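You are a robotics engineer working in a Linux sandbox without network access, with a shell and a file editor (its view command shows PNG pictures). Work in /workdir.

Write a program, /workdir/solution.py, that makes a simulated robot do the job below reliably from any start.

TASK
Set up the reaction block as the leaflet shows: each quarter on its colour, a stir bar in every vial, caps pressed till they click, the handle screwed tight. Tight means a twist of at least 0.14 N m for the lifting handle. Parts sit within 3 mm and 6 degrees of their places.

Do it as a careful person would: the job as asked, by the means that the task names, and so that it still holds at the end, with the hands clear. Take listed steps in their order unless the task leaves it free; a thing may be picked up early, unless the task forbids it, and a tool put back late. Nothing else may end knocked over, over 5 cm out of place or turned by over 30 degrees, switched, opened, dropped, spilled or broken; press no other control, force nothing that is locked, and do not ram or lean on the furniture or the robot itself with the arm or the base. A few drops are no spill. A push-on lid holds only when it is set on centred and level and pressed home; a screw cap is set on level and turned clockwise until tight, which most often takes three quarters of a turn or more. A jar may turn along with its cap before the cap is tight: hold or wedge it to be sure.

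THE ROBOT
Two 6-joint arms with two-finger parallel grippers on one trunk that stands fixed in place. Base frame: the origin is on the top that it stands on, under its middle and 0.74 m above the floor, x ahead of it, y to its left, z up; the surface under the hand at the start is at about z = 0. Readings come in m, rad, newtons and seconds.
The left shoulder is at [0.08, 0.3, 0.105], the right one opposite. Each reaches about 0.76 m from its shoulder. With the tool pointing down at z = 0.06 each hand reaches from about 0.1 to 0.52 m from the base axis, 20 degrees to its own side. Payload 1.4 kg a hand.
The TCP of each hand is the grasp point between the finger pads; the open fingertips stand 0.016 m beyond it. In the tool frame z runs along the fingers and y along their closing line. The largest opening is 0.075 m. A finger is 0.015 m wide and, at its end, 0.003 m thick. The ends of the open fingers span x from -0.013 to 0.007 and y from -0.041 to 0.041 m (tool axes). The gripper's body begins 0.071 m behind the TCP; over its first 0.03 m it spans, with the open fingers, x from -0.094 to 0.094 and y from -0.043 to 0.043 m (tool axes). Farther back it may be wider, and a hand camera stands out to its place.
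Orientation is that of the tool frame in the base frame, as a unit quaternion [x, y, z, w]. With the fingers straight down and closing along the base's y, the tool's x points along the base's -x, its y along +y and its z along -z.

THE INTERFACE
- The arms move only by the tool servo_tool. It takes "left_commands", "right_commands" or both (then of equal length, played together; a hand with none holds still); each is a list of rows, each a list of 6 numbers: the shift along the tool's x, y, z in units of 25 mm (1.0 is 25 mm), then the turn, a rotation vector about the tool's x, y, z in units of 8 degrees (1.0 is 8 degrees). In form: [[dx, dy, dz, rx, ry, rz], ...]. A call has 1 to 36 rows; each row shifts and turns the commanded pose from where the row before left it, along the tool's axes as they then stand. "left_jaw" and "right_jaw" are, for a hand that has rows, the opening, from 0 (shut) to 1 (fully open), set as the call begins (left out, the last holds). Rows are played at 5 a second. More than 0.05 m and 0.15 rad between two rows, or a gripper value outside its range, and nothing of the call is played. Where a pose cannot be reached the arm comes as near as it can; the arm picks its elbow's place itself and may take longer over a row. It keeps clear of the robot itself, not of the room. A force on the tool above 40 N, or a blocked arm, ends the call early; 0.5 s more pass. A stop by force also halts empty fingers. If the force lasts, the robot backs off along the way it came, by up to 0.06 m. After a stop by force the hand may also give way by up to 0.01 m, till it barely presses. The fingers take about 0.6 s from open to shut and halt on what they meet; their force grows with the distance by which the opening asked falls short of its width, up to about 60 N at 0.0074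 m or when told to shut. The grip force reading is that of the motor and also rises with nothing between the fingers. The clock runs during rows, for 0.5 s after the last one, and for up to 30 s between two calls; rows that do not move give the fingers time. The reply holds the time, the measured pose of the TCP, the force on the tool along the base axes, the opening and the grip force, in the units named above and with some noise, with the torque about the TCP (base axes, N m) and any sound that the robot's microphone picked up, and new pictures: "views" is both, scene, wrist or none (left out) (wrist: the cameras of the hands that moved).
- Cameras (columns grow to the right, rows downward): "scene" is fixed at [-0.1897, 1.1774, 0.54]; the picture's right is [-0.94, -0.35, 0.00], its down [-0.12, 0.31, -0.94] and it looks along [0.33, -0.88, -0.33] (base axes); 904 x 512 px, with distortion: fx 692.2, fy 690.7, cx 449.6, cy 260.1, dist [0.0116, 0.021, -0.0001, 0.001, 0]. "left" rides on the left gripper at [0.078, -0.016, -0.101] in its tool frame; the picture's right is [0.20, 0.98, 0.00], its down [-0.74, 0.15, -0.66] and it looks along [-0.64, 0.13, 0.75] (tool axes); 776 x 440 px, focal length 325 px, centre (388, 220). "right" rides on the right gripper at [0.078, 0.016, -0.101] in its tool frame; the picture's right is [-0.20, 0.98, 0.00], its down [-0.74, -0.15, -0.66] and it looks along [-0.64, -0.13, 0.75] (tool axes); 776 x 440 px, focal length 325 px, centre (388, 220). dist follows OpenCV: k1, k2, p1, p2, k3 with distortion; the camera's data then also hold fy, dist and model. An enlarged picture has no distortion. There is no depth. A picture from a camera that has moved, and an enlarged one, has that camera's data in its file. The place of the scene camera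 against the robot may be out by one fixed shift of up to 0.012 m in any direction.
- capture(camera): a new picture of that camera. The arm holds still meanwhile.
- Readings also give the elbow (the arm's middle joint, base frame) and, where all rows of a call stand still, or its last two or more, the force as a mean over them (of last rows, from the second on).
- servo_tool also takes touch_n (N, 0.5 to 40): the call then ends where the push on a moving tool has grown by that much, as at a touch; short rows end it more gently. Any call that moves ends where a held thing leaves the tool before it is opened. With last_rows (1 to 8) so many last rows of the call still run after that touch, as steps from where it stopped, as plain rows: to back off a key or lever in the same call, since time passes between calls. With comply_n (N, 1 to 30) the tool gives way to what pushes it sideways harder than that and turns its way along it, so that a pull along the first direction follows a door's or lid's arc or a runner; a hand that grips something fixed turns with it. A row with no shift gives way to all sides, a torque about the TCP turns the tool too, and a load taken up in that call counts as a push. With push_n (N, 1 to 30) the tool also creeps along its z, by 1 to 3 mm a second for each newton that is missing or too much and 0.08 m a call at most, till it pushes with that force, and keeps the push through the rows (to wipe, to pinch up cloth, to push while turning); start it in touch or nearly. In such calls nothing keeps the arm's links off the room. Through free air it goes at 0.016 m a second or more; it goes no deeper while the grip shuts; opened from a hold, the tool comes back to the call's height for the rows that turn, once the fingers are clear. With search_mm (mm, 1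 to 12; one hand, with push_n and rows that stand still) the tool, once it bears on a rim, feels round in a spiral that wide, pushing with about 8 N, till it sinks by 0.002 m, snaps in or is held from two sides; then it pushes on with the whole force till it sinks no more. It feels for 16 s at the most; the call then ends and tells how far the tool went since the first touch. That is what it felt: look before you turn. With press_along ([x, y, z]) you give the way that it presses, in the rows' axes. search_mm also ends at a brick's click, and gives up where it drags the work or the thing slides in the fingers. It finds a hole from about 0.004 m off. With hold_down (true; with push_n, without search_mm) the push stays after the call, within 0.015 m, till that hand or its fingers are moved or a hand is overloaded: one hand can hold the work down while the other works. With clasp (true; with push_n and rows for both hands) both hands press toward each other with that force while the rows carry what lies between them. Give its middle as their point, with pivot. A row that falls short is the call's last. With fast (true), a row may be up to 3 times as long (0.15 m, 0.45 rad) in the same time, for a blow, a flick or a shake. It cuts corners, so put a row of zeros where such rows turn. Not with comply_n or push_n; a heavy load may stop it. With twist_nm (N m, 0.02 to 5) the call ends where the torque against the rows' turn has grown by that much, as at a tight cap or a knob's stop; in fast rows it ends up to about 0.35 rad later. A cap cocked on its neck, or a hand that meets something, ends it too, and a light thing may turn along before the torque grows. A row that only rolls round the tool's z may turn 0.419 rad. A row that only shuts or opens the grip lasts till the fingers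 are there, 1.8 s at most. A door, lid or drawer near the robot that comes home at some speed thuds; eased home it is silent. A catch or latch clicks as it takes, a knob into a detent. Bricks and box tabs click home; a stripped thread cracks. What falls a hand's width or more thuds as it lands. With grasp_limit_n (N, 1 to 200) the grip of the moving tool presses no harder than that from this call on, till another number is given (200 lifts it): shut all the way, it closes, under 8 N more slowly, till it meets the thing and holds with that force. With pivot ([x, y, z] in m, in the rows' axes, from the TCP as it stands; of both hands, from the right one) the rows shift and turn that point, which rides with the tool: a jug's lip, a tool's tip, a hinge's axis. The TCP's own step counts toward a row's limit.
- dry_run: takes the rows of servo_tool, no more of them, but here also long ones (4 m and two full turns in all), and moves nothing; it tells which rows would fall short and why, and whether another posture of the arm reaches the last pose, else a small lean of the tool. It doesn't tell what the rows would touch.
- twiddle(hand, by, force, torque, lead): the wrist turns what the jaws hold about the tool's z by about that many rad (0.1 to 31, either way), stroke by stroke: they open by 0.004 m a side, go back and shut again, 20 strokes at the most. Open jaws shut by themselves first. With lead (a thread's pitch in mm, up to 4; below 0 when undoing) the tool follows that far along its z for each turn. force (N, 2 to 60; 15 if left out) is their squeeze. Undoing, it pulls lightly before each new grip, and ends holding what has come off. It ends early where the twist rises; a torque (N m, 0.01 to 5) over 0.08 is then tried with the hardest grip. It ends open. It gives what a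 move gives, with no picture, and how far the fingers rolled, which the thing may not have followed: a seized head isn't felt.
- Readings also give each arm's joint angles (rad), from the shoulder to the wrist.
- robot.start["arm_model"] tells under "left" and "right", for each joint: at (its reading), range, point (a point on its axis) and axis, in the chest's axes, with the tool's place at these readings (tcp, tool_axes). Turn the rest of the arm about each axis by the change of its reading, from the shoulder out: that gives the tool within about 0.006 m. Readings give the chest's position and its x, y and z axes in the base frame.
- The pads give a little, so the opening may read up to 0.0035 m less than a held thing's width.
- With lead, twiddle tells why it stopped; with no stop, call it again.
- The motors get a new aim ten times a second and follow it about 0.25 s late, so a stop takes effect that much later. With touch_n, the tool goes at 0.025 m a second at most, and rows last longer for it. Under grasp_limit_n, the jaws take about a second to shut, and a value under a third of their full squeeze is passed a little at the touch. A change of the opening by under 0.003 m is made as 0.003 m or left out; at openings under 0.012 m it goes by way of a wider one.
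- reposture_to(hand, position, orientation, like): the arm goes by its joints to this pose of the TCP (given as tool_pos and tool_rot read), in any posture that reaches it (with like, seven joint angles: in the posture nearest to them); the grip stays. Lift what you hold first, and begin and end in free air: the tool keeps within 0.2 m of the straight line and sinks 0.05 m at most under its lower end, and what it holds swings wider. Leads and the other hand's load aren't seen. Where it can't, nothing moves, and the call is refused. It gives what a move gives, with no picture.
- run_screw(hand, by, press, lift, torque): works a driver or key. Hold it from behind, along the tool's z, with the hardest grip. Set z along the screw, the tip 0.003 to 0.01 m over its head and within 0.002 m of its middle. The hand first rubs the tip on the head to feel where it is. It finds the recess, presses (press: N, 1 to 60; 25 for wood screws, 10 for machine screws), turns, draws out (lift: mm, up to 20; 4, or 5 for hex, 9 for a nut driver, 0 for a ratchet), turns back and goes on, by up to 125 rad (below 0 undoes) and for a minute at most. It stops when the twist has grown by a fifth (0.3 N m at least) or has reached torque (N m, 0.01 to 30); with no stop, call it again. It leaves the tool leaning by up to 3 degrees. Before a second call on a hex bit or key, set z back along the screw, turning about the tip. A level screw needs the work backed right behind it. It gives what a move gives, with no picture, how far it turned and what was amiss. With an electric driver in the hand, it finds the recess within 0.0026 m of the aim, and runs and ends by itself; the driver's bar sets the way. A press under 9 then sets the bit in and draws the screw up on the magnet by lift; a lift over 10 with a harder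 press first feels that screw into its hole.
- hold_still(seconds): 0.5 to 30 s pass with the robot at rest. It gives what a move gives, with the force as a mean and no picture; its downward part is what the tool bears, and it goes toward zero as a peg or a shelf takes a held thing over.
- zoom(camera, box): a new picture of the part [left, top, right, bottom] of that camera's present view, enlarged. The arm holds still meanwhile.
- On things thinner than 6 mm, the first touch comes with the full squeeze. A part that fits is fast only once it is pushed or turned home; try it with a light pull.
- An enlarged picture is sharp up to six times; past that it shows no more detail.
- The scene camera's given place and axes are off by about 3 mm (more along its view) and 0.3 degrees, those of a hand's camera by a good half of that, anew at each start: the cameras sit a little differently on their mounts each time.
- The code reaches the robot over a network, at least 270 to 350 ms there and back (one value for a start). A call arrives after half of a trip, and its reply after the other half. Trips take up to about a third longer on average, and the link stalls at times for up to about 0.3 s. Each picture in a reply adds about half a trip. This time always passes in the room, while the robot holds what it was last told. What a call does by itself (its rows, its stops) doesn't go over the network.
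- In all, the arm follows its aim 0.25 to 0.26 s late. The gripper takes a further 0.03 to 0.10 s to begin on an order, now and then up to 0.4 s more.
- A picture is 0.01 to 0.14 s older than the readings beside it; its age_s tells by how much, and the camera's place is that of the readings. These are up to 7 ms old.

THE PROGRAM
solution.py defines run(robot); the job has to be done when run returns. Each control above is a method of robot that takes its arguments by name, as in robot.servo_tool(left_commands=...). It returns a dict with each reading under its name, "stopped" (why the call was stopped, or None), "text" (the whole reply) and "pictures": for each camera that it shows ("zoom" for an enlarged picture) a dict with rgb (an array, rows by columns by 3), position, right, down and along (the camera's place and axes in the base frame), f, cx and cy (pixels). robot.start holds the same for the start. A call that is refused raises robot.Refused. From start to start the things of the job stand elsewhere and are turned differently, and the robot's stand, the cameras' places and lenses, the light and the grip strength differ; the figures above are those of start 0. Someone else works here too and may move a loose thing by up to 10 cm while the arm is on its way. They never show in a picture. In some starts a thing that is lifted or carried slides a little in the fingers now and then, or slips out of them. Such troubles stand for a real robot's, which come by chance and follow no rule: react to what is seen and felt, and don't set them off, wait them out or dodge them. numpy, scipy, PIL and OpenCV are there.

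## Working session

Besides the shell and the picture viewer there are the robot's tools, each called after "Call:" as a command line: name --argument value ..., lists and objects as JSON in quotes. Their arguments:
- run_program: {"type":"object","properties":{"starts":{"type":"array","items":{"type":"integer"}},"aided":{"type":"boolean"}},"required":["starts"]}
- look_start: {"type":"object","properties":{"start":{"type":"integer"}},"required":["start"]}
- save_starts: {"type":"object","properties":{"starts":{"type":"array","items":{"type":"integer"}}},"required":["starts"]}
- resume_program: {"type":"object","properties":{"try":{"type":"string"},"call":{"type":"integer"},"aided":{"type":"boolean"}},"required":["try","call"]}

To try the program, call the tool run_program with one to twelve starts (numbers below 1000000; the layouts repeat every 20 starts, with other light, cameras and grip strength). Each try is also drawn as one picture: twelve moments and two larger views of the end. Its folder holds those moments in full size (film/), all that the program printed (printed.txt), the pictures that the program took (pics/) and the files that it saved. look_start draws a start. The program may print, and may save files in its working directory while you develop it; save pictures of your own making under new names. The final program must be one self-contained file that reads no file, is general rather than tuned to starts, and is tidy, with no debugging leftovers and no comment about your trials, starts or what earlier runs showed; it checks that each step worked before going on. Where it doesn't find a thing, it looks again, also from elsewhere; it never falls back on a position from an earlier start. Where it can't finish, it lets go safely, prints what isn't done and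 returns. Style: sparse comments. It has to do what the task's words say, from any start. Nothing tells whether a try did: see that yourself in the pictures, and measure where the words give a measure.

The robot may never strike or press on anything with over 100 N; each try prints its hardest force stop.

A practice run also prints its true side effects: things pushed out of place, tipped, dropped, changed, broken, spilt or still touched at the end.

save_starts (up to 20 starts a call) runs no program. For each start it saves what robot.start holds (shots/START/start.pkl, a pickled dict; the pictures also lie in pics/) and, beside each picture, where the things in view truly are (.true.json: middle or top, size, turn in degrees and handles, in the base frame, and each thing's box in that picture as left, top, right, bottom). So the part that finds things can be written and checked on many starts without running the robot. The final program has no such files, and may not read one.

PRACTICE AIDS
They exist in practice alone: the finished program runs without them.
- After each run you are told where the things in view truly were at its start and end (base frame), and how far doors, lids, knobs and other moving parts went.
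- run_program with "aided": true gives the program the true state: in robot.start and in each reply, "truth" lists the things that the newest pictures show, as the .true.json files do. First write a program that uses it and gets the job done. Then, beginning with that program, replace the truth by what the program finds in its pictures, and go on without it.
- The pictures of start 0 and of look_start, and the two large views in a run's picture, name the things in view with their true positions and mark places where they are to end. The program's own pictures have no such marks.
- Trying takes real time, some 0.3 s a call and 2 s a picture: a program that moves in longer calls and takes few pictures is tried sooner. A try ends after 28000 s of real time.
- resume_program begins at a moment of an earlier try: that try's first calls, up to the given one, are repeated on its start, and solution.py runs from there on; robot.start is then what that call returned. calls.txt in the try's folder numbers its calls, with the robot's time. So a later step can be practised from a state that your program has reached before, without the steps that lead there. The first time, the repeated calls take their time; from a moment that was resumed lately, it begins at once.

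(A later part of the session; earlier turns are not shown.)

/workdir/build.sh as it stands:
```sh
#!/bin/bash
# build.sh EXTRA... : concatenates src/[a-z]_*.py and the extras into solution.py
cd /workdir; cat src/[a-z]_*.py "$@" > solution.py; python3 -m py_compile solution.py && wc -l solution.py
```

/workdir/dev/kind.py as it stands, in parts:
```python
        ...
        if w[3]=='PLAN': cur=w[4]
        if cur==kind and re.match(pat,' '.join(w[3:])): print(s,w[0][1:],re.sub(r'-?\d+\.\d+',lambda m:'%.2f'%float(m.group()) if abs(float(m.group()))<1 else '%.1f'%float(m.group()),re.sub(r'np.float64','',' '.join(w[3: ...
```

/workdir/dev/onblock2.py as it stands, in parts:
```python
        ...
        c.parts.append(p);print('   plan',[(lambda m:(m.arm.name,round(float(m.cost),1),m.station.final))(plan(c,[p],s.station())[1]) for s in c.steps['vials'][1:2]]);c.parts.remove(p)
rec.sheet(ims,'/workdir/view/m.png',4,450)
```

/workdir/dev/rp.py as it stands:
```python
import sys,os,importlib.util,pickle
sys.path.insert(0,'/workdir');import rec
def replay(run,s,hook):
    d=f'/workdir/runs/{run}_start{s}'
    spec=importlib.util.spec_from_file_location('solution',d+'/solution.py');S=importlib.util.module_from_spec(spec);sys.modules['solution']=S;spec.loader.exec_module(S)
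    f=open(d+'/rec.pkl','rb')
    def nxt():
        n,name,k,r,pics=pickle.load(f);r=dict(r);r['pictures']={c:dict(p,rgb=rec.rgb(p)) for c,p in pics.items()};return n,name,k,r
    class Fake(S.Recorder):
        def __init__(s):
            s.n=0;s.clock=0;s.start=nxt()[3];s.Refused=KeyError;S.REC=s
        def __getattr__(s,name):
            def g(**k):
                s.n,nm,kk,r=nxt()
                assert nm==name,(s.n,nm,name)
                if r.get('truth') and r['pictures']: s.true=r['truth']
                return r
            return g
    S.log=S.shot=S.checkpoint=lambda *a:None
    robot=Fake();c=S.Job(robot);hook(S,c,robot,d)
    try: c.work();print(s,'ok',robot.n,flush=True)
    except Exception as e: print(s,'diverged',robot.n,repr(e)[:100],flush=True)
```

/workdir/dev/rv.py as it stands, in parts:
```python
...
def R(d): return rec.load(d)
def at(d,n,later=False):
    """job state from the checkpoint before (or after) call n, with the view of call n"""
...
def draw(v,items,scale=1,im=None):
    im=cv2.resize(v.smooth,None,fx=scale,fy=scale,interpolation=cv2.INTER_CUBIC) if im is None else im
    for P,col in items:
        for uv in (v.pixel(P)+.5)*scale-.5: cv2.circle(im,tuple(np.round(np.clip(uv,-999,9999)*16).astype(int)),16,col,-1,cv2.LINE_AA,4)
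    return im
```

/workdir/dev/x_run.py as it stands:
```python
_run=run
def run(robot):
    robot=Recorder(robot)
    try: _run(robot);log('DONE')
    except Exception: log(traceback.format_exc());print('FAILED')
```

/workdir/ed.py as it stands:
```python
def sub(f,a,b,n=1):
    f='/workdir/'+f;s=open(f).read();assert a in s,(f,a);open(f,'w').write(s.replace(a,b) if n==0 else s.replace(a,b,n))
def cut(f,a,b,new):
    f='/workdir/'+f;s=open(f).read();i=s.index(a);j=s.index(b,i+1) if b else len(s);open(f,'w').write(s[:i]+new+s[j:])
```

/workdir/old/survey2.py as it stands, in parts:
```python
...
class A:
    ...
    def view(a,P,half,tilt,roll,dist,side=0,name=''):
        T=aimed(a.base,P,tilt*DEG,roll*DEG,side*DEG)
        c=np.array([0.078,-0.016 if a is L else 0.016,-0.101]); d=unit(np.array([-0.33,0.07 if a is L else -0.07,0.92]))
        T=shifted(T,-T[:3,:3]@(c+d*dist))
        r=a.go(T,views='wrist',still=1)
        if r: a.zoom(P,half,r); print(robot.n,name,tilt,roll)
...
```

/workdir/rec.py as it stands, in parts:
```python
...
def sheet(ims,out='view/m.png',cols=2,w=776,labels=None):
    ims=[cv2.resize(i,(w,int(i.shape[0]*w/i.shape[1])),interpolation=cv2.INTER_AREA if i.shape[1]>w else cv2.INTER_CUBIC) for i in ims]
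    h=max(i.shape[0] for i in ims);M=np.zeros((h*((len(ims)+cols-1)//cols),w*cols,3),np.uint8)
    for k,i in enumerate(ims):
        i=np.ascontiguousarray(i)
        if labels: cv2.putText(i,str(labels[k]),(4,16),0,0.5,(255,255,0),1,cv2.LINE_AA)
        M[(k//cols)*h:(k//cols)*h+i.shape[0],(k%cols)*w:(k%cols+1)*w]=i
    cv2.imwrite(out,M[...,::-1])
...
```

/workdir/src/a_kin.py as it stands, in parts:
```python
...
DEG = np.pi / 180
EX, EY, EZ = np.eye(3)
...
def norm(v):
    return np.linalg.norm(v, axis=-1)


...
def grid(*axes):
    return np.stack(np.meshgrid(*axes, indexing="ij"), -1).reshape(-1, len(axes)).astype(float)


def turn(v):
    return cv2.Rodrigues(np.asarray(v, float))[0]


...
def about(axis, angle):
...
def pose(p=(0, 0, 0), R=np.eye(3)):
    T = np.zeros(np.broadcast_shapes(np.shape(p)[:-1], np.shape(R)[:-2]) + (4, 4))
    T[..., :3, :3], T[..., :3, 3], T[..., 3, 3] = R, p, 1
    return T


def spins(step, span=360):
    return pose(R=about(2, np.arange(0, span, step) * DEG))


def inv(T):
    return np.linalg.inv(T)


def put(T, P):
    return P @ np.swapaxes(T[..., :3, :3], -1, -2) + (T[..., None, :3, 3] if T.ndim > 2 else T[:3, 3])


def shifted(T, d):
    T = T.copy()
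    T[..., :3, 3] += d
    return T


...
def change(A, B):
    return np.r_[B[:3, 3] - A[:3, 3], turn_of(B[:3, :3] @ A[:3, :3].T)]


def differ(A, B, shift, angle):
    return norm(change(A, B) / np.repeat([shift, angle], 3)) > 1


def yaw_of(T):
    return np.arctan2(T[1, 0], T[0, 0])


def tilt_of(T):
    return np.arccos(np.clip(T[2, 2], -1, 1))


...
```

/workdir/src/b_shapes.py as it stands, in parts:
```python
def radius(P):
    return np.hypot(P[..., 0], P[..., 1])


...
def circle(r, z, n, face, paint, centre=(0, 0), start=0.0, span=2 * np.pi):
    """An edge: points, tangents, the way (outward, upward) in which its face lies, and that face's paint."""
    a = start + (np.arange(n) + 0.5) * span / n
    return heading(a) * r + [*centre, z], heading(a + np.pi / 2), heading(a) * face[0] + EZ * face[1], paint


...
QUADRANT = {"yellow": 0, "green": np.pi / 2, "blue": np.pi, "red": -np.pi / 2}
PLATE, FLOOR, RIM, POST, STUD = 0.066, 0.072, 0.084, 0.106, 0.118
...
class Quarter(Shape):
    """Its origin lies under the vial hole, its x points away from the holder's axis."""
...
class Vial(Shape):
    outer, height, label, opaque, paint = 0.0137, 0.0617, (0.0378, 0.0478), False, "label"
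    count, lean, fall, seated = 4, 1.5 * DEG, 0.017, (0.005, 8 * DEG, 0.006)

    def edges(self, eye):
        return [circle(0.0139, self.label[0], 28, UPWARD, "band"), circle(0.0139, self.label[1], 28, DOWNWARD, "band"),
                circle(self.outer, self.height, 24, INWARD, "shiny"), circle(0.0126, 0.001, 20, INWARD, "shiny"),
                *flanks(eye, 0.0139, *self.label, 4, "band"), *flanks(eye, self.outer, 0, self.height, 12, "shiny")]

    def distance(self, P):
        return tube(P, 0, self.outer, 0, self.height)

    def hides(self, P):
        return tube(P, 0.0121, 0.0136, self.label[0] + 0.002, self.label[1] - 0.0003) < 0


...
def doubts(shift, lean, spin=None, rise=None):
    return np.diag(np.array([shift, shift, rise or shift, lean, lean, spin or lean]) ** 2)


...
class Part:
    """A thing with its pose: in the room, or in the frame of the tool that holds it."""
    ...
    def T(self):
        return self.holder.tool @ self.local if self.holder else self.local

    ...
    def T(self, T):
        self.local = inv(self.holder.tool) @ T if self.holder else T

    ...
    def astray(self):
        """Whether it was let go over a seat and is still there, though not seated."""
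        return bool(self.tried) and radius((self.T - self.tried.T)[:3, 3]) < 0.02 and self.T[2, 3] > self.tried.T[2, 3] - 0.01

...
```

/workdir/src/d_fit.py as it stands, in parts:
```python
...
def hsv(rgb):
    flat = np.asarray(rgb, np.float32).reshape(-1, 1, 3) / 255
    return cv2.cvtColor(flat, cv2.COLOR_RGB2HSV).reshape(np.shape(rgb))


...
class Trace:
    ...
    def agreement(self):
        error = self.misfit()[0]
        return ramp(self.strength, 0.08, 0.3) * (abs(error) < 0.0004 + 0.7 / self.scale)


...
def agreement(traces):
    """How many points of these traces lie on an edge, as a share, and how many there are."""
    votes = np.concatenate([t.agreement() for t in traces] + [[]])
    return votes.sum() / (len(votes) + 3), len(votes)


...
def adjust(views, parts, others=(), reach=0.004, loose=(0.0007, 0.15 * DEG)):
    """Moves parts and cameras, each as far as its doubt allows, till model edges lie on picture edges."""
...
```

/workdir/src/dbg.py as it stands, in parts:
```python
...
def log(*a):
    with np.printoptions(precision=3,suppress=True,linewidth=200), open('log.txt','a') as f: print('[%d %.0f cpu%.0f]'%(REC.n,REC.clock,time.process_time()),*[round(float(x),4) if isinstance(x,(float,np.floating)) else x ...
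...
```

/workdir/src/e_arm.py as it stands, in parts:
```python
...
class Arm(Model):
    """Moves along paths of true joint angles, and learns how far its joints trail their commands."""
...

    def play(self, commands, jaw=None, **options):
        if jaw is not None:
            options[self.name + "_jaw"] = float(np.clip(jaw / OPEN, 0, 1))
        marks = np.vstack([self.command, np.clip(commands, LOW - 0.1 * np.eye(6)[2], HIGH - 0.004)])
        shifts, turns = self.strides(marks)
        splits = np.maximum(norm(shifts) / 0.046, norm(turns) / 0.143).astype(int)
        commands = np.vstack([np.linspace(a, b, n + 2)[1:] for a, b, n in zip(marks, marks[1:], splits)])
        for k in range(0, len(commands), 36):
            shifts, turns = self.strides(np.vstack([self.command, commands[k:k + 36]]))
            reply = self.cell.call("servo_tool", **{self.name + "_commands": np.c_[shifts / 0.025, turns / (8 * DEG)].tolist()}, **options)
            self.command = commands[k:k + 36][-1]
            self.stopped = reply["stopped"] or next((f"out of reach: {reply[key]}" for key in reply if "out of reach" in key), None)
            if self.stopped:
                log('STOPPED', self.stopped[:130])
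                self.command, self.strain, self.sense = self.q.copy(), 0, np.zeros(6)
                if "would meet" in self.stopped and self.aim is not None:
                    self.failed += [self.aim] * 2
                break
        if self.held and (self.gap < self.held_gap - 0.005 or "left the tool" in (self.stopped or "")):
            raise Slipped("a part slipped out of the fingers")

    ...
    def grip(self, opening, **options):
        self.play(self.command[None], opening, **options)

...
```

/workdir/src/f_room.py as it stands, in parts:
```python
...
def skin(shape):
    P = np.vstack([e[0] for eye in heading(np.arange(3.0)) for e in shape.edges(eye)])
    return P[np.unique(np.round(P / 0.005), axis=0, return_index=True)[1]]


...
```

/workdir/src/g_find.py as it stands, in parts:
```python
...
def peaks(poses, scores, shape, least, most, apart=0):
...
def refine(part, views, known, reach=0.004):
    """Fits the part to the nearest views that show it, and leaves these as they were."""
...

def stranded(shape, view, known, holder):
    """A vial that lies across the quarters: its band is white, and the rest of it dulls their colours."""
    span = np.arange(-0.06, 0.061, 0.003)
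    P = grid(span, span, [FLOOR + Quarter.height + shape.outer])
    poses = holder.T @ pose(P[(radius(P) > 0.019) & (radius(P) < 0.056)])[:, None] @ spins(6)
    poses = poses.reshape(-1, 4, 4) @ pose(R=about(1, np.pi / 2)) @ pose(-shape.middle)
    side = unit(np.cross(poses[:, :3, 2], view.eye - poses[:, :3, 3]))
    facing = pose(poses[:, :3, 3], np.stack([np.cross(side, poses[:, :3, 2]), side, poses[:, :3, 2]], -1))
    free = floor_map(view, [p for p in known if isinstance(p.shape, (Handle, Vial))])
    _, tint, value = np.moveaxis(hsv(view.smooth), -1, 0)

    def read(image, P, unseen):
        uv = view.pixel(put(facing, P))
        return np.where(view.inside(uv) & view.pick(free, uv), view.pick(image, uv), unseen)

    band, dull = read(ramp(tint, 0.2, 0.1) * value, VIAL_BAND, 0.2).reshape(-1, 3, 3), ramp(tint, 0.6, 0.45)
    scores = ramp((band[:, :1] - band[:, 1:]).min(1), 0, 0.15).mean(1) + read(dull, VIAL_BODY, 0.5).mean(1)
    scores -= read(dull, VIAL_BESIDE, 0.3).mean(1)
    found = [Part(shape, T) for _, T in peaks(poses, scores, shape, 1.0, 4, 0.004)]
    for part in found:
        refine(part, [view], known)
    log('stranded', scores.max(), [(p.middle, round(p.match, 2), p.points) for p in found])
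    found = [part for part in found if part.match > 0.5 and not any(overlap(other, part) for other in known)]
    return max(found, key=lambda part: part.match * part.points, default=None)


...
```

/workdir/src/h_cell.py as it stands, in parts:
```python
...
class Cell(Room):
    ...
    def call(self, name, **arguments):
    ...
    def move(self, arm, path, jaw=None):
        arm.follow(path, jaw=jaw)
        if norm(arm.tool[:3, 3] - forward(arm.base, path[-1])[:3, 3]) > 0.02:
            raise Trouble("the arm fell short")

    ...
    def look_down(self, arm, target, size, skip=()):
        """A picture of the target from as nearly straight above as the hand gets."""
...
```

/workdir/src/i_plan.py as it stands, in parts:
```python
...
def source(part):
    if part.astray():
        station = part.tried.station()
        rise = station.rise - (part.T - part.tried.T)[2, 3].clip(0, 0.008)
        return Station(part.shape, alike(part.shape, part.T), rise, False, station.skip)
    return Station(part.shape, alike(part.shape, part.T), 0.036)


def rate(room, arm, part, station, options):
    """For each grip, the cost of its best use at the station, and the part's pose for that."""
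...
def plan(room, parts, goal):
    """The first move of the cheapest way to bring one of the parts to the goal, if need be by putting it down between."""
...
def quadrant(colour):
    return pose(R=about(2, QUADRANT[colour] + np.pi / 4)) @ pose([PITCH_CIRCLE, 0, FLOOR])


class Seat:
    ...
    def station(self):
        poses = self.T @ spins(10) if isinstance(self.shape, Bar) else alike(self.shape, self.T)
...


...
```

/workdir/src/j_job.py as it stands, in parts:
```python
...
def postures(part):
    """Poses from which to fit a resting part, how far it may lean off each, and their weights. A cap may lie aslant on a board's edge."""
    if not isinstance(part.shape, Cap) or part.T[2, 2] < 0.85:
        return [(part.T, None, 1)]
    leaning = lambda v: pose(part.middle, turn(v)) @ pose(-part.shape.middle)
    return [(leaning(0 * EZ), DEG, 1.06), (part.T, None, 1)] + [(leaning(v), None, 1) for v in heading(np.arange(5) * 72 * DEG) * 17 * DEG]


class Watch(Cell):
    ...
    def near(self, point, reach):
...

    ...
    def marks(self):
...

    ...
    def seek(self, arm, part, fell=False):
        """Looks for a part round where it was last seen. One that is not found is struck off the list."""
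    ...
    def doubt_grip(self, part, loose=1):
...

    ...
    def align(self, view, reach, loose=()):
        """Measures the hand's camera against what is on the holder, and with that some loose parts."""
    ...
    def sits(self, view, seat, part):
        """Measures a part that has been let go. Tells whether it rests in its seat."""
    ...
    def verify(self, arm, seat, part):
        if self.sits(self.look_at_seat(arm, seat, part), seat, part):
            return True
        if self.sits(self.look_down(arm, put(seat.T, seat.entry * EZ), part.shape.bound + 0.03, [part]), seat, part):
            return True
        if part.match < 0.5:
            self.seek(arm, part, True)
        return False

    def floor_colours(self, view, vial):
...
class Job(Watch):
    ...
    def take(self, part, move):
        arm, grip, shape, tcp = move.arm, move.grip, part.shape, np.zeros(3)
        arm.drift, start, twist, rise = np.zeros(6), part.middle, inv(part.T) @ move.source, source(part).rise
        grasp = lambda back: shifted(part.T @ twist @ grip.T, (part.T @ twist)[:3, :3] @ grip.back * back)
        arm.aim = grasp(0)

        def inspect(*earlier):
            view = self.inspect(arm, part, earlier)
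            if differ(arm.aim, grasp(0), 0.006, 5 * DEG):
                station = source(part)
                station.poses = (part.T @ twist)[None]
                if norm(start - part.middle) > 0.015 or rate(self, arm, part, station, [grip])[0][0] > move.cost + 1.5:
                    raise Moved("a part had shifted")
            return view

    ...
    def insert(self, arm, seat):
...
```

```bash
cd /workdir; cat dev/rv.py dev/state.py; grep -n "VIAL_B" src/*.py | head; grep -n "def astray" -A6 src/*.py; grep -n "def peaks" -A14 src/g_find.py; grep -n "^def refine" -A16 src/g_find.py; grep -n "^def overlap" -A8 src/g_find.py; cat src/dbg.py | sed -n 1,55p
```

```text
from state import *
import rec,glob,functools
solution.log=solution.shot=solution.dump=lambda *a:None
@functools.lru_cache(3)
def R(d): return rec.load(d)
def at(d,n,later=False):
    """job state from the checkpoint before (or after) call n, with the view of call n"""
    fs=sorted(glob.glob(d+'/state/*.pkl'));ks=[int(f[-8:-4]) for f in fs]
    k=min(k for k in ks if k>=n) if later else max(k for k in ks if k<n)
    c=state(fs[ks.index(k)])
    for r in R(d)[max(0,n-25):n+1]:
        if 'left_tool_pos' in r[3]:
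            for a in c.arms: a.read(r[3])
    r=R(d)[n];arm=c.arms[r[2]['camera']=='right'];p=dict(next(iter(r[4].values())));p['rgb']=rec.rgb(p)
    return c,arm,View(p,arm),r[3].get('truth')
def draw(v,items,scale=1,im=None):
    im=cv2.resize(v.smooth,None,fx=scale,fy=scale,interpolation=cv2.INTER_CUBIC) if im is None else im
    for P,col in items:
        for uv in (v.pixel(P)+.5)*scale-.5: cv2.circle(im,tuple(np.round(np.clip(uv,-999,9999)*16).astype(int)),16,col,-1,cv2.LINE_AA,4)
    return im
import sys; sys.path.insert(0,'/workdir'); sys.path.insert(0,'/workdir/dev')
import pickle, solution
from solution import *
def state(f): return solution._U(open(f,'rb')).load()
def light(d):
    import os, rec
    f=d+'/light.pkl'
    if not os.path.exists(f): pickle.dump([r[:4] for r in rec.load(d)],open(f,'wb'))
    return pickle.load(open(f,'rb'))
src/g_find.py:122:VIAL_BODY = np.vstack([heading(np.array([-0.6, 0, 0.6])) * 0.012 + EZ * z for z in (0.008, 0.016, 0.024, 0.032, 0.056)])
src/g_find.py:123:VIAL_BESIDE = np.vstack([grid([0], (-0.018, 0.018), (0.006, 0.018, 0.03, 0.044, 0.056)), grid([-0.015], (-0.006, 0.006), [0.068]),
src/g_find.py:125:VIAL_BAND = np.vstack([heading(np.array([-0.6, 0, 0.6])) * 0.0138 + EZ * z for z in (0.043, 0.032, 0.054)])
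src/g_find.py:143:        sums[:2, i] += weight * read(facing, VIAL_BODY[[4, 10]] if quick else VIAL_BODY)[..., :2].mean(1).T
src/g_find.py:145:            sums[2:4, i] += weight * read(flipped, VIAL_BESIDE)[..., :2].mean(1).T
src/g_find.py:146:            band = read(facing, VIAL_BAND).reshape(-1, 3, 3, 3)
src/g_find.py:312:    band, dull = read(ramp(tint, 0.2, 0.1) * value, VIAL_BAND, 0.2).reshape(-1, 3, 3), ramp(tint, 0.6, 0.45)
src/g_find.py:313:    scores = ramp((band[:, :1] - band[:, 1:]).min(1), 0, 0.15).mean(1) + read(dull, VIAL_BODY, 0.5).mean(1)
src/g_find.py:314:    scores -= read(dull, VIAL_BESIDE, 0.3).mean(1)
src/b_shapes.py:288:    def astray(self):
src/b_shapes.py-289-        """Whether it was let go over a seat and is still there, though not seated."""
src/b_shapes.py-290-        return bool(self.tried) and radius((self.T - self.tried.T)[:3, 3]) < 0.02 and self.T[2, 3] > self.tried.T[2, 3] - 0.01
src/b_shapes.py-291-
src/b_shapes.py-292-    def hand_to(self, arm):
src/b_shapes.py-293-        T, self.holder = self.T, arm
src/b_shapes.py-294-        self.T = T
194:def peaks(poses, scores, shape, least, most, apart=0):
195-    ends = put(poses, shape.middle + np.outer((-1, 1), EX) * (0.02 if isinstance(shape, Quarter) else 0))
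196-    out = []
197-    while len(out) < most and len(scores) and scores.max() > least:
198-        k = scores.argmax()
199-        out.append((scores[k], poses[k]))
200-        scores = np.where(norm(ends - ends[k]).max(1) < (apart or np.clip(shape.bound, 0.016, 0.022 if shape.opaque else 0.03)), -9, scores)
201-    return out
202-
203-
204-def guesses(shape, views, known, places):
205-    """Likely poses of such a part, with its middle over one of the places."""
206-    turned = lambda poses, turns: (poses[:, None] @ turns).reshape(-1, 4, 4)
207-    if isinstance(shape, Vial):
208-        sights = [(v, glass_map(v, floor_map(v, known))) for v in views]
220:def refine(part, views, known, reach=0.004):
221-    """Fits the part to the nearest views that show it, and leaves these as they were."""
222-    middle = put(part.T, part.shape.middle)
223-    views = sorted((v for v in views if v.open_at(v.pixel(middle))), key=lambda v: norm(v.eye - middle) / v.f)[:4]
224-    cameras = [v.cam for v in views]
225-    adjust(views, [part], [p for p in known if norm(p.T[:3, 3] - middle) < 0.25], reach, (0.001, 0.2 * DEG))
226-    for view, cam in zip(views, cameras):
227-        view.place(cam)
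228-
229-
230-def overlap(a, b):
231-    return a.shape.distance(put(inv(a.T) @ b.T, skin(b.shape))).min() < -0.003 or norm(a.middle - b.middle) < 0.012
232-
233-
234-def genuine(part, views):
235-    """An empty saddle has the outline of a stir bar, but is no paler than what is round it."""
236-    def paleness(view, P):
230:def overlap(a, b):
231-    return a.shape.distance(put(inv(a.T) @ b.T, skin(b.shape))).min() < -0.003 or norm(a.middle - b.middle) < 0.012
232-
233-
234-def genuine(part, views):
235-    """An empty saddle has the outline of a stir bar, but is no paler than what is round it."""
236-    def paleness(view, P):
237-        uv = view.pixel(put(part.T, P))
238-        light, warmth, green = tones(view.sample(uv[view.open_at(uv)])).T
import pickle, os, sys, time, traceback
class Recorder:
    def __init__(s, robot):
        globals()['REC']=s; s.clock=0; s.r=robot; s.start=robot.start; s.Refused=robot.Refused; s.n=0; s.f=open('rec.pkl','wb'); s.keep('start',{},robot.start)
    def keep(s,name,k,r):
        pics={}
        if r.get('truth') and r.get('pictures'): s.true=r['truth']
        for c,p in (r.get('pictures') or {}).items():
            pics[c]={a:b for a,b in p.items() if a!='rgb'}
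            pics[c]['png']=cv2.imencode('.webp',p['rgb'][...,::-1],[cv2.IMWRITE_WEBP_QUALITY,101])[1] if False else cv2.imencode('.png',p['rgb'][...,::-1],[cv2.IMWRITE_PNG_COMPRESSION,1])[1]
        pickle.dump((s.n,name,k,{a:b for a,b in r.items() if a!='pictures'},pics),s.f); s.f.flush()
    true=[]
    def nearest(s,part):
        key={'Ring':'ring','Quarter':part.shape.paint+' q','Handle':'handle','Vial':'glass','Cap':'cap','Probe':'probe','Bar':'bar','Stirrer':'stirrer'}[type(part.shape).__name__]
        T=[t for t in s.true if key in t['name']]
        return min(T,key=lambda t:norm(np.array(t['centre'])-part.middle)) if T else None
    def truth(s,part):
        t=s.nearest(part)
        return t and (t['centre'],t['tilt'])
    def __getattr__(s,name):
        def f(**k):
            s.n+=1
            if s.clock>2700: raise RuntimeError('too long')
            try: r=getattr(s.r,name)(**k)
            except s.Refused as e:
                s.keep(name,k,{'refused':str(e)}); raise
            s.clock=r.get('clock',s.clock); s.keep(name,k,r); return r
        return f
def log(*a):
    with np.printoptions(precision=3,suppress=True,linewidth=200), open('log.txt','a') as f: print('[%d %.0f cpu%.0f]'%(REC.n,REC.clock,time.process_time()),*[round(float(x),4) if isinstance(x,(float,np.floating)) else x for x in a],file=f)
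def tr(part,ref=None):
    def err(p):
        t=REC.nearest(p)
        c=put(p.T,np.array([-.022,0,.059])) if isinstance(p.shape,Stirrer) else put(p.T,about(2,np.pi/4).T@np.array([.0314,.0314,.017])-EX*PITCH_CIRCLE) if isinstance(p.shape,Quarter) else p.middle
        return (np.array(t['centre'])-c,t['tilt']) if t else (np.zeros(3)*np.nan,-1)
    e,t=err(part)
    return 'TR %s tilt %d/%.0f'%(np.round((e-(err(ref)[0] if ref else 0))*1e3,1),t,np.degrees(tilt_of(part.T)))
def dump(tag,x):
    os.makedirs('dump',exist_ok=True);pickle.dump(x,open('dump/%04d_%s.pkl'%(REC.n,tag),'wb'))
def shot(v,tag):
    im=v.smooth.copy()
    for t in getattr(v,'traces',[]):
        for uv,o in zip(t.uv,t.agreement()): cv2.circle(im,tuple(np.round(np.clip(uv,-999,9999)*16).astype(int)),20,(0,255,0) if o>.5 else (255,0,255),-1,cv2.LINE_AA,4)
    os.makedirs('shot',exist_ok=True);cv2.imwrite('shot/%04d_%s.jpg'%(REC.n,tag.replace(' ','')),im[...,::-1],[cv2.IMWRITE_JPEG_QUALITY,90])
class _P(pickle.Pickler):
    def persistent_id(s,o):
        if isinstance(o,Recorder): return 'robot'
        if isinstance(o,type) and globals().get(o.__name__) is o and o.__module__==Part.__module__: return o.__name__
class _U(pickle.Unpickler):
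    def persistent_load(s,k): return globals().get('REC') if k=='robot' else globals()[k]
def checkpoint(job):
    v,job.views=job.views,[]
    os.makedirs('state',exist_ok=True)
    with open('state/%04d.pkl'%REC.n,'wb') as f: _P(f).dump(job)
    job.views=v
```

```bash
cd /workdir/dev; cat > lodge0.py <<'E'
from rv import *
np.set_printoptions(precision=3,suppress=True,linewidth=200)
for s,n in ((75,299),(87,378),(88,328)):
    c,arm,v,tr_=at(f'/workdir/runs/023_start{s}',n)
    Q=[t for t in tr_ if 'quarter' in t['name']]
    V=[t for t in tr_ if 'glass' in t['name'] and t['tilt']>20 and t['centre'][2]>.1]
    print(s,V,[ (t['name'],t['centre']) for t in Q])
    print([t for t in tr_ if 'glass' in t['name'] and t['tilt']<20 and t['centre'][2]>.1][:1])
    R.cache_clear()
E
python3 lodge0.py; sed -n '/^class Quarter/,/^class Handle/p' ../src/b_shapes.py | head -12; grep -n "^FLOOR\|FLOOR =\|FLOOR," ../src/b_shapes.py
```

```text
75 [{'name': 'glass vial', 'centre': [0.204, 0.045, 0.125], 'size': [0.027, 0.026, 0.062], 'yaw': -116.0, 'tilt': 37, 'foot_top_z': [0.09, 0.161]}] [('red quarter block', [0.256, -0.007, 0.089]), ('yellow quarter block', [0.248, 0.057, 0.089]), ('green quarter block', [0.185, 0.049, 0.089]), ('blue quarter block', [0.192, -0.013, 0.089])]
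[{'name': 'glass vial', 'centre': [0.244, 0.051, 0.108], 'size': [0.027, 0.026, 0.062], 'yaw': -67.0, 'tilt': 0, 'foot_top_z': [0.077, 0.139]}]
87 [{'name': 'glass vial', 'centre': [0.305, 0.109, 0.125], 'size': [0.027, 0.026, 0.062], 'yaw': 21.0, 'tilt': 38, 'foot_top_z': [0.089, 0.161]}] [('red quarter block', [0.359, 0.083, 0.089]), ('yellow quarter block', [0.368, 0.145, 0.089]), ('green quarter block', [0.305, 0.154, 0.089]), ('blue quarter block', [0.297, 0.091, 0.089])]
[{'name': 'glass vial', 'centre': [0.361, 0.141, 0.108], 'size': [0.027, 0.026, 0.062], 'yaw': 157.0, 'tilt': 0, 'foot_top_z': [0.077, 0.139]}]
88 [{'name': 'glass vial', 'centre': [0.364, 0.08, 0.126], 'size': [0.027, 0.026, 0.062], 'yaw': -132.0, 'tilt': 39, 'foot_top_z': [0.092, 0.16]}] [('red quarter block', [0.376, 0.088, 0.089]), ('yellow quarter block', [0.372, 0.15, 0.089]), ('green quarter block', [0.31, 0.147, 0.089]), ('blue quarter block', [0.313, 0.084, 0.089])]
[{'name': 'glass vial', 'centre': [0.316, 0.143, 0.108], 'size': [0.027, 0.026, 0.062], 'yaw': -110.0, 'tilt': 0, 'foot_top_z': [0.077, 0.139]}]
class Quarter(Shape):
    """Its origin lies under the vial hole, its x points away from the holder's axis."""
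    outer, height, symmetric = 0.044, 0.034, False
    arc, flat, nose, bore, depth = 0.0609, 0.0019, 0.0095, 0.0142, 0.029
    socket, drop, lean, spin = np.array([0.0061, -0.0298]), height, 6 * DEG, 8 * DEG
    fall, sway, squeeze, lead, bias, lies = 0.005, 5 * DEG, 45, 0.011, 0.001, [(90, 135), (90, -135), (180, 0), (90, 0)]
    tips = [(32, 135, 0), (32, -135, 0), (32, 0, 0), (112, 135, 90), (112, -135, 90)]

    def stencil(self):
        P = grid(np.arange(-0.036, 0.037, 0.006), np.arange(-0.051, 0.052, 0.006), [self.height])
        d = self.outline(P)
        return P[(d < -0.002) & (radius(P) > self.bore + 0.002)][::2], P[(d > 0.002) & (d < 0.007)][::2]
35:PLATE, FLOOR, RIM, POST, STUD = 0.066, 0.072, 0.084, 0.106, 0.118
78:        dots = [circle(0.013, FLOOR, 28, INWARD, c, 0.036 * heading(a + np.pi / 4)[:2]) for c, a in QUADRANT.items()]
87:                                  tube(P, 0, 0.066, 0.05, FLOOR), rim, ribs, tube(P, 0, 0.008, FLOOR, POST), tube(P, 0, 0.003, POST, STUD)])
```

```bash
cd /workdir; python3 - <<'E'
import sys;sys.path.insert(0,'/workdir')
from ed import sub,cut
sub('src/g_find.py','''    """A vial that lies across the quarters: its band is white, and the rest of it dulls their colours."""
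    span = np.arange(-0.06, 0.061, 0.003)
    P = grid(span, span, [FLOOR + Quarter.height + shape.outer])
    poses = holder.T @ pose(P[(radius(P) > 0.019) & (radius(P) < 0.056)])[:, None] @ spins(6)
    poses = poses.reshape(-1, 4, 4) @ pose(R=about(1, np.pi / 2)) @ pose(-shape.middle)
''','''    """A vial that lies across the quarters or leans in a hole's mouth: its band is white, and the rest of it dulls their colours."""
    span, top = np.arange(-0.06, 0.061, 0.003), FLOOR + Quarter.height
    P = grid(span, span, [top + shape.outer])
    lying = pose(P[(radius(P) > 0.019) & (radius(P) < 0.056)])[:, None] @ spins(6) @ pose(R=about(1, np.pi / 2)) @ pose(-shape.middle)
    feet = grid((-0.003, 0, 0.003), [0], (-0.008, -0.005, -0.002, 0.002), np.arange(22, 71, 8) * DEG)
    mouths = np.array([shifted(quadrant(colour), Quarter.height * EZ) for colour in QUADRANT])
    leaning = (mouths[:, None] @ spins(6))[:, :, None] @ pose(feet[:, :3], about(1, feet[:, 3]))
    poses = holder.T @ np.vstack([lying.reshape(-1, 4, 4), leaning.reshape(-1, 4, 4)])
''')
sub('src/g_find.py','''    found = [Part(shape, T) for _, T in peaks(poses, scores, shape, 1.0, 4, 0.004)]
    for part in found:
        refine(part, [view], known)
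''','''    found = [Part(shape, T) for _, T in peaks(poses, scores, shape, 1.0, 6, 0.004)]
    for part in found:
        if part.T[2, 2] > 0.2:
            part.doubt = doubts(0.003, 5 * DEG)
        refine(part, [view], known)
''')
E
./build.sh src/dbg.py dev/x_run.py; grep -n "^def doubts" -A4 src/*.py;  sed -n '/^class Part/,/def astray/p' src/b_shapes.py; ls dev/*strand* dev/*top* 2>/dev/null; cd dev; cat > lodge1.py <<'E'
from rv import *
import time
np.set_printoptions(precision=3,suppress=True,linewidth=200)
solution.log=lambda *a:print('   ',*a) if a[0]=='stranded' else None
ims=[]
for s,ns in ((75,(297,299)),(87,(376,378)),(88,(326,328,331))):
  for n in ns:
    c,arm,v,tr_=at(f'/workdir/runs/023_start{s}',n)
    V=[t for t in tr_ if 'glass' in t['name'] and t['tilt']>20 and t['centre'][2]>.1]
    c.align(v,0.005)
    shape=c.steps['vials'][0].shape;t0=time.time()
    f=stranded(shape,v,[p for p in c.near(c.stirrer.T[:3,3],.3) if p.seat or not isinstance(p.shape,Vial)],c.stirrer)
    print(s,n,V[0]['centre'],V[0]['tilt'],f and (f.middle,np.degrees(tilt_of(f.T)),f.match),time.time()-t0)
    ims.append(draw(v,[(put(f.T,skin(shape)),(0,255,0))] if f else []))
  R.cache_clear()
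rec.sheet(ims,'/workdir/view/m.png',3,640,['']*len(ims))
E
python3 lodge1.py | sed 's/np.float64//g; s/array//g'
```

```text
2587 solution.py
src/b_shapes.py:242:def doubts(shift, lean, spin=None, rise=None):
src/b_shapes.py-243-    return np.diag(np.array([shift, shift, rise or shift, lean, lean, spin or lean]) ** 2)
src/b_shapes.py-244-
src/b_shapes.py-245-
src/b_shapes.py-246-def moved_doubt(doubt, axes, offset):
class Part:
    """A thing with its pose: in the room, or in the frame of the tool that holds it."""

    def __init__(self, shape, T, doubt=None):
        self.shape, self.holder, self.local, self.seat, self.tried = shape, None, T, None, None
        self.doubt, self.expected = self.resting_doubt(rise=Shape.rise) if doubt is None else doubt, None

    def resting_doubt(self, shift=0.004, lean=None, rise=None):
        lean, spin = (lean or self.shape.lean, self.shape.spin) if self.T[2, 2] > 0.5 else (3 * DEG, 8 * DEG)
        return moved_doubt(doubts(shift, lean, spin, rise or self.shape.rise), np.eye(3), self.T[:3, 3] - self.middle)

    @property
    def T(self):
        return self.holder.tool @ self.local if self.holder else self.local

    @T.setter
    def T(self, T):
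        self.local = inv(self.holder.tool) @ T if self.holder else T

    @property
    def middle(self):
        return put(self.T, self.shape.middle)

    def pose_in(self, view):
        return view.tool @ self.local if self.holder is view.arm else self.T

    def nudge(self, x):
        self.T = nudged(self.T, x)

    def strayed(self):
        """How far the part is from the pose round which its doubt is centred."""
        if self.expected is None:
            return np.zeros(6)
        return change(self.holder.tool @ self.expected if self.holder else self.expected, self.T)

    def astray(self):
    stranded 1.3844705 [(([0.211, 0.008, 0.117]), (0.21), 110), (([ 0.212, -0.028,  0.119]), (0.32), 116), (([0.198, 0.024, 0.111]), (0.27), 92), (([0.215, 0.005, 0.119]), (0.24), 110), (([ 0.219, -0.016,  0.119]), (0.32), 92), (([0.186, 0.038, 0.124]), (0.24), 103)]
75 297 [0.204, 0.045, 0.125] 37 None 0.7382171154022217
    stranded 1.6173527 [(([0.204, 0.05 , 0.127]), (0.84), 121), (([0.204, 0.05 , 0.126]), (0.83), 122), (([0.204, 0.05 , 0.125]), (0.84), 121), (([0.212, 0.049, 0.12 ]), (0.3), 128), (([0.213, 0.048, 0.121]), (0.25), 130), (([0.189, 0.048, 0.118]), (0.38), 108)]
75 299 [0.204, 0.045, 0.125] 37 (([0.204, 0.05 , 0.127]), (38.326861987264664), (0.8444091722490564)) 0.7511203289031982
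    stranded 1.45 [(([0.313, 0.098, 0.121]), (0.48), 111), (([0.299, 0.08 , 0.116]), (0.23), 117), (([0.305, 0.094, 0.128]), (0.38), 121), (([0.304, 0.089, 0.119]), (0.18), 113), (([0.303, 0.101, 0.13 ]), (0.26), 119), (([0.365, 0.154, 0.119]), (0.14), 59)]
87 376 [0.305, 0.109, 0.125] 38 None 0.7872838973999023
    stranded 1.8714286 [(([0.314, 0.101, 0.125]), (0.76), 90), (([0.314, 0.101, 0.126]), (0.78), 90), (([0.314, 0.101, 0.127]), (0.79), 90), (([0.314, 0.101, 0.125]), (0.78), 89), (([0.314, 0.102, 0.132]), (0.52), 80), (([0.314, 0.102, 0.127]), (0.64), 88)]
87 378 [0.305, 0.109, 0.125] 38 (([0.314, 0.101, 0.127]), (38.34280178155622), (0.7883526980101521)) 0.6490175724029541
    stranded 1.7577777 [(([0.364, 0.065, 0.132]), (0.64), 65), (([0.365, 0.065, 0.137]), (0.56), 68), (([0.363, 0.066, 0.126]), (0.84), 66), (([0.364, 0.066, 0.127]), (0.76), 67), (([0.372, 0.076, 0.122]), (0.32), 82), (([0.361, 0.067, 0.126]), (0.35), 66)]
88 326 [0.364, 0.08, 0.126] 39 (([0.363, 0.066, 0.126]), (36.56934615010007), (0.8382859567943983)) 0.6863534450531006
    stranded 1.6428571 [(([0.364, 0.066, 0.127]), (0.77), 123), (([0.364, 0.066, 0.128]), (0.78), 123), (([0.364, 0.067, 0.129]), (0.8), 124), (([0.358, 0.059, 0.121]), (0.32), 132), (([0.359, 0.057, 0.124]), (0.28), 126), (([0.37 , 0.079, 0.122]), (0.31), 122)]
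88 328 [0.364, 0.08, 0.126] 39 (([0.364, 0.067, 0.129]), (39.52121324791167), (0.8018092467974701)) 0.6411416530609131
    stranded 1.7928572 [(([0.364, 0.066, 0.129]), (0.8), 115), (([0.364, 0.066, 0.128]), (0.8), 116), (([0.364, 0.066, 0.129]), (0.81), 115), (([0.365, 0.059, 0.119]), (0.32), 100), (([0.373, 0.062, 0.118]), (0.4), 73), (([0.366, 0.058, 0.121]), (0.35), 107)]
88 331 [0.364, 0.08, 0.126] 39 (([0.364, 0.066, 0.129]), (39.89822757364212), (0.8092991100541048)) 0.7417817115783691
```

```bash
cd /workdir; python3 - <<'E'
import sys;sys.path.insert(0,'/workdir')
from ed import sub,cut
sub('src/j_job.py','''        if self.sits(self.look_down(arm, put(seat.T, seat.entry * EZ), part.shape.bound + 0.03, [part]), seat, part):
            return True
        if part.match < 0.5:
            self.seek(arm, part, True)
        return False
''','''        view = self.look_down(arm, put(seat.T, seat.entry * EZ), part.shape.bound + 0.03, [part])
        seated = self.sits(view, seat, part)
        found = isinstance(part.shape, Vial) and stranded(part.shape, view, self.marks(), self.stirrer)
        if found and found.match > part.match:
            part.T = found.T
            return False
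        if not seated and part.match < 0.5:
            self.seek(arm, part, True)
        return seated
''')
sub('src/b_shapes.py','(0.005, 8 * DEG, 0.006)','(0.0035, 6 * DEG, 0.0045)')
sub('src/j_job.py','''    leaning = lambda v: pose(part.middle, turn(v)) @ pose(-part.shape.middle)
''','''    leaning = lambda v: pose(part.middle, turn(v) @ about(2, yaw_of(part.T))) @ pose(-part.shape.middle)
''')
sub('src/j_job.py','''                if norm(start - part.middle) > 0.015 or rate(self, arm, part, station, [grip])[0][0] > move.cost + 1.5:
''','''                if differ(planned, grasp(0), 0.015, 25 * DEG) or rate(self, arm, part, station, [grip])[0][0] > move.cost + 1.5:
''')
sub('src/j_job.py','''        arm.drift, start, twist, rise = np.zeros(6), part.middle, inv(part.T) @ move.source, source(part).rise
''','''        arm.drift, twist, rise = np.zeros(6), inv(part.T) @ move.source, source(part).rise
''')
sub('src/j_job.py','''        arm.aim = grasp(0)

        def inspect''','''        arm.aim = planned = grasp(0)

        def inspect''')
sub('src/j_job.py','''            if differ(arm.aim, grasp(0), 0.006, 5 * DEG):''','''            if differ(planned, grasp(0), 0.006, 5 * DEG):''')
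E
grep -n "^def differ" -A4 src/*.py; ./build.sh src/dbg.py dev/x_run.py;  cd dev; cat > lodge2.py <<'E'
from rv import *
import time
np.set_printoptions(precision=3,suppress=True,linewidth=200)
for s,n,col in ((75,299,'green'),(87,378,'blue'),(88,328,'red')):
    c,arm,v,tr_=at(f'/workdir/runs/023_start{s}',n)
    c.align(v,0.005)
    seat=[x for x in c.steps['vials'] if x.below.shape.paint==col][0]
    f=stranded(seat.shape,v,c.marks(),c.stirrer)
    part=[p for p in c.parts if p.shape is seat.shape and not p.seat][0]
    part.T=f.T;part.tried=seat
    p,m=plan(c,[part],seat.station())
    print(s,part.astray(),m.cost,m.arm.name,m.station.final,np.degrees(np.arccos(-m.grip.T[2,2])),m.grip.T[:3,3])
    R.cache_clear()
E
python3 lodge2.py
```

```text
src/a_kin.py:93:def differ(A, B, shift, angle):
src/a_kin.py-94-    return norm(change(A, B) / np.repeat([shift, angle], 3)) > 1
src/a_kin.py-95-
src/a_kin.py-96-
src/a_kin.py-97-def yaw_of(T):
2591 solution.py
75 True 6.223744083882603 left True 75.0 [-0.01   0.     0.043]
87 True 2.7375919796279815 left True 29.999999999999993 [0.005 0.    0.04 ]
88 True 1.835995094879308 right True 45.0 [0.006 0.    0.055]
```

```bash
cd /workdir/dev; cat > devi.py <<'E'
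from rp import *
import numpy as np
def hook(S,c,robot,d):
    play=S.Arm.play
    def p(self,*a,**k):
        try: play(self,*a,**k)
        finally:
            e=self.command-self.sag-self.q
            out.append((robot.n,*np.minimum(abs(e),abs(e-self.strain)),sys._getframe(1).f_code.co_name+'/'+sys._getframe(2).f_code.co_name+'/'+sys._getframe(3).f_code.co_name))
    S.Arm.play=p
for a in sys.argv[1:]:
    out=[];replay(*a.split(':'),hook)
    for o in sorted(out,key=lambda o:-max(o[1:7]))[:7]: print('  ',o[0],np.round(o[1:7],3),o[7])
E
(python3 devi.py 023:81 020:55 > /tmp/d1.txt 2>&1 &) ; timeout 550 python3 devi.py 023:86 020:63 > /tmp/d2.txt 2>&1; sleep 20; cat /tmp/d1.txt /tmp/d2.txt
```

```text
81 diverged 195 AssertionError((195, 'servo_tool', 'zoom'))
   193 [0.577 0.025 0.427 0.393 0.049 0.114] follow/move/_chaos
   194 [0.005 0.241 0.035 0.015 0.01  0.011] follow/withdraw/enter
   62 [0.003 0.033 0.017 0.006 0.006 0.004] follow/glide/take
   160 [0.003 0.012 0.026 0.032 0.004 0.005] follow/glide/put_down
   87 [0.001 0.022 0.024 0.014 0.001 0.001] follow/glide/take
   171 [0.005 0.    0.003 0.023 0.009 0.01 ] follow/move/_chaos
   63 [0.002 0.001 0.002 0.012 0.022 0.001] follow/move/_chaos
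55 ok 624
   334 [0.007 0.017 0.035 0.046 0.009 0.008] follow/glide/put_down
   358 [0.    0.011 0.014 0.028 0.001 0.006] follow/glide/sink
   306 [0.002 0.027 0.002 0.001 0.005 0.001] follow/glide/take
   124 [0.005 0.026 0.014 0.011 0.012 0.002] follow/glide/settle
   91 [0.005 0.026 0.004 0.002 0.006 0.003] follow/glide/take
   138 [0.019 0.005 0.01  0.003 0.025 0.02 ] follow/move/travel
   357 [0.003 0.011 0.007 0.024 0.006 0.006] follow/sink/lower
86 diverged 381 AssertionError((381, 'zoom', 'servo_tool'))
   381 [0.096 0.074 0.227 0.215 0.028 0.129] follow/glide/sink
   380 [0.096 0.074 0.218 0.215 0.007 0.129] follow/sink/lower
   377 [0.014 0.071 0.121 0.072 0.007 0.018] follow/glide/sink
   379 [0.014 0.069 0.12  0.067 0.008 0.015] follow/glide/sink
   378 [0.015 0.057 0.084 0.023 0.005 0.016] follow/sink/lower
   290 [0.002 0.003 0.033 0.022 0.005 0.006] follow/glide/take
   89 [0.003 0.03  0.018 0.004 0.002 0.001] follow/glide/take
63 ok 631
   64 [0.003 0.031 0.015 0.016 0.008 0.006] follow/glide/take
   173 [0.004 0.017 0.021 0.03  0.005 0.004] follow/glide/put_down
   371 [0.005 0.029 0.003 0.009 0.007 0.003] follow/glide/release
   491 [0.002 0.027 0.008 0.002 0.005 0.005] follow/glide/take
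   89 [0.002 0.025 0.012 0.001 0.001 0.007] follow/glide/take
   353 [0.006 0.018 0.018 0.024 0.005 0.006] follow/glide/put_down
   230 [0.008 0.014 0.01  0.016 0.006 0.024] follow/screw/insert
```

```bash
cd /workdir; python3 - <<'E'
import sys;sys.path.insert(0,'/workdir')
from ed import sub,cut
sub('src/e_arm.py','''            if self.stopped:
                log('STOPPED', self.stopped[:130])
''','''            if not self.stopped and self.astray():
                self.cell.call("hold_still", seconds=1)
                log('TROUBLE astray', self.command - self.q)
                self.stopped = "the arm would meet the robot" if self.astray() else None
            if self.stopped:
                log('STOPPED', self.stopped[:130])
''')
sub('src/e_arm.py','''    def play(self, commands, jaw=None, **options):
''','''    def astray(self):
        """An arm that keeps clear of the robot may halt without a word, and take its next rows from there."""
        return np.minimum(abs(self.command - self.q), abs(self.command - self.strain - self.q)).max() > 0.12

    def play(self, commands, jaw=None, **options):
''')
E
cd dev; cat > dark.py <<'E'
from rv import *
import time
np.set_printoptions(precision=3,suppress=True,linewidth=200)
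c,arm,v,tr_=at('/workdir/runs/023_start83',315)
im=v.smooth;print(im.shape)
for y,x in ((0.74,0.58),(0.76,0.53),(0.72,0.63),(0.8,.6),(0.66,.58),(.3,.72)):
    p=im[int(y*im.shape[0]),int(x*im.shape[1])];print(p,hsv(p))
E
python3 dark.py
```

```text
(440, 776, 3)
[70 69 66] [45.     0.057  0.275]
[68 66 62] [40.     0.088  0.267]
[71 68 62] [40.     0.127  0.278]
[68 66 62] [40.     0.088  0.267]
[102 108 110] [195.      0.073   0.431]
[121 129 135] [205.714   0.104   0.529]
```

```bash
cd /workdir; ./build.sh src/dbg.py dev/x_run.py; cd dev; cat > dark.py <<'E'
from rp import *
import numpy as np,cv2,glob
d='/workdir/runs/023_start83'
from state import *
import rv
ims=[]
def hook(S,c,robot,d):
    cg=S.Job.check_grip
    def f(self,view,part,others=()):
        if robot.n in (315,316,318,322):
            import pickle
            l=part.local;self.doubt_grip(part);S.adjust([view],[part],others,0.003)
            im=cv2.resize(view.smooth,None,fx=1.25,fy=1.25)
            t=view.traces[0]
            for uv,o in zip(t.uv*1.25,t.agreement()): cv2.circle(im,tuple(int(x) for x in uv),2,(0,255,0) if o>.5 else (255,0,255),-1)
            for uv in t.found*1.25: cv2.circle(im,tuple(int(x) for x in uv),1,(255,255,0),-1)
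            ims.append(im);print(robot.n,part.match,S.change(l,part.local)*1e3,[(p,(t.paint==p).sum(),t.agreement()[t.paint==p].mean().round(2),t.strength[t.paint==p].mean().round(2)) for p in set(t.paint)]);part.local=l
        if robot.n>322: raise KeyError
        cg(self,view,part,others)
    S.Job.check_grip=f
replay('023',83,hook)
rec.sheet(ims,'/workdir/view/m.png',2,970,['']*len(ims))
E
python3 dark.py
```

```text
2599 solution.py
83 diverged 301 AssertionError((301, 'servo_tool', 'zoom'))Traceback (most recent call last):
  File "/workdir/dev/dark.py", line 22, in <module>
    rec.sheet(ims,'/workdir/view/m.png',2,970,['']*len(ims))
    ~~~~~~~~~^^^^^^^^^^^^^^^^^^^^^^^^^^^^^^^^^^^^^^^^^^^^^^^
  File "/workdir/rec.py", line 12, in sheet
    h=max(i.shape[0] for i in ims);M=np.zeros((h*((len(ims)+cols-1)//cols),w*cols,3),np.uint8)
ValueError: max() iterable argument is empty
```

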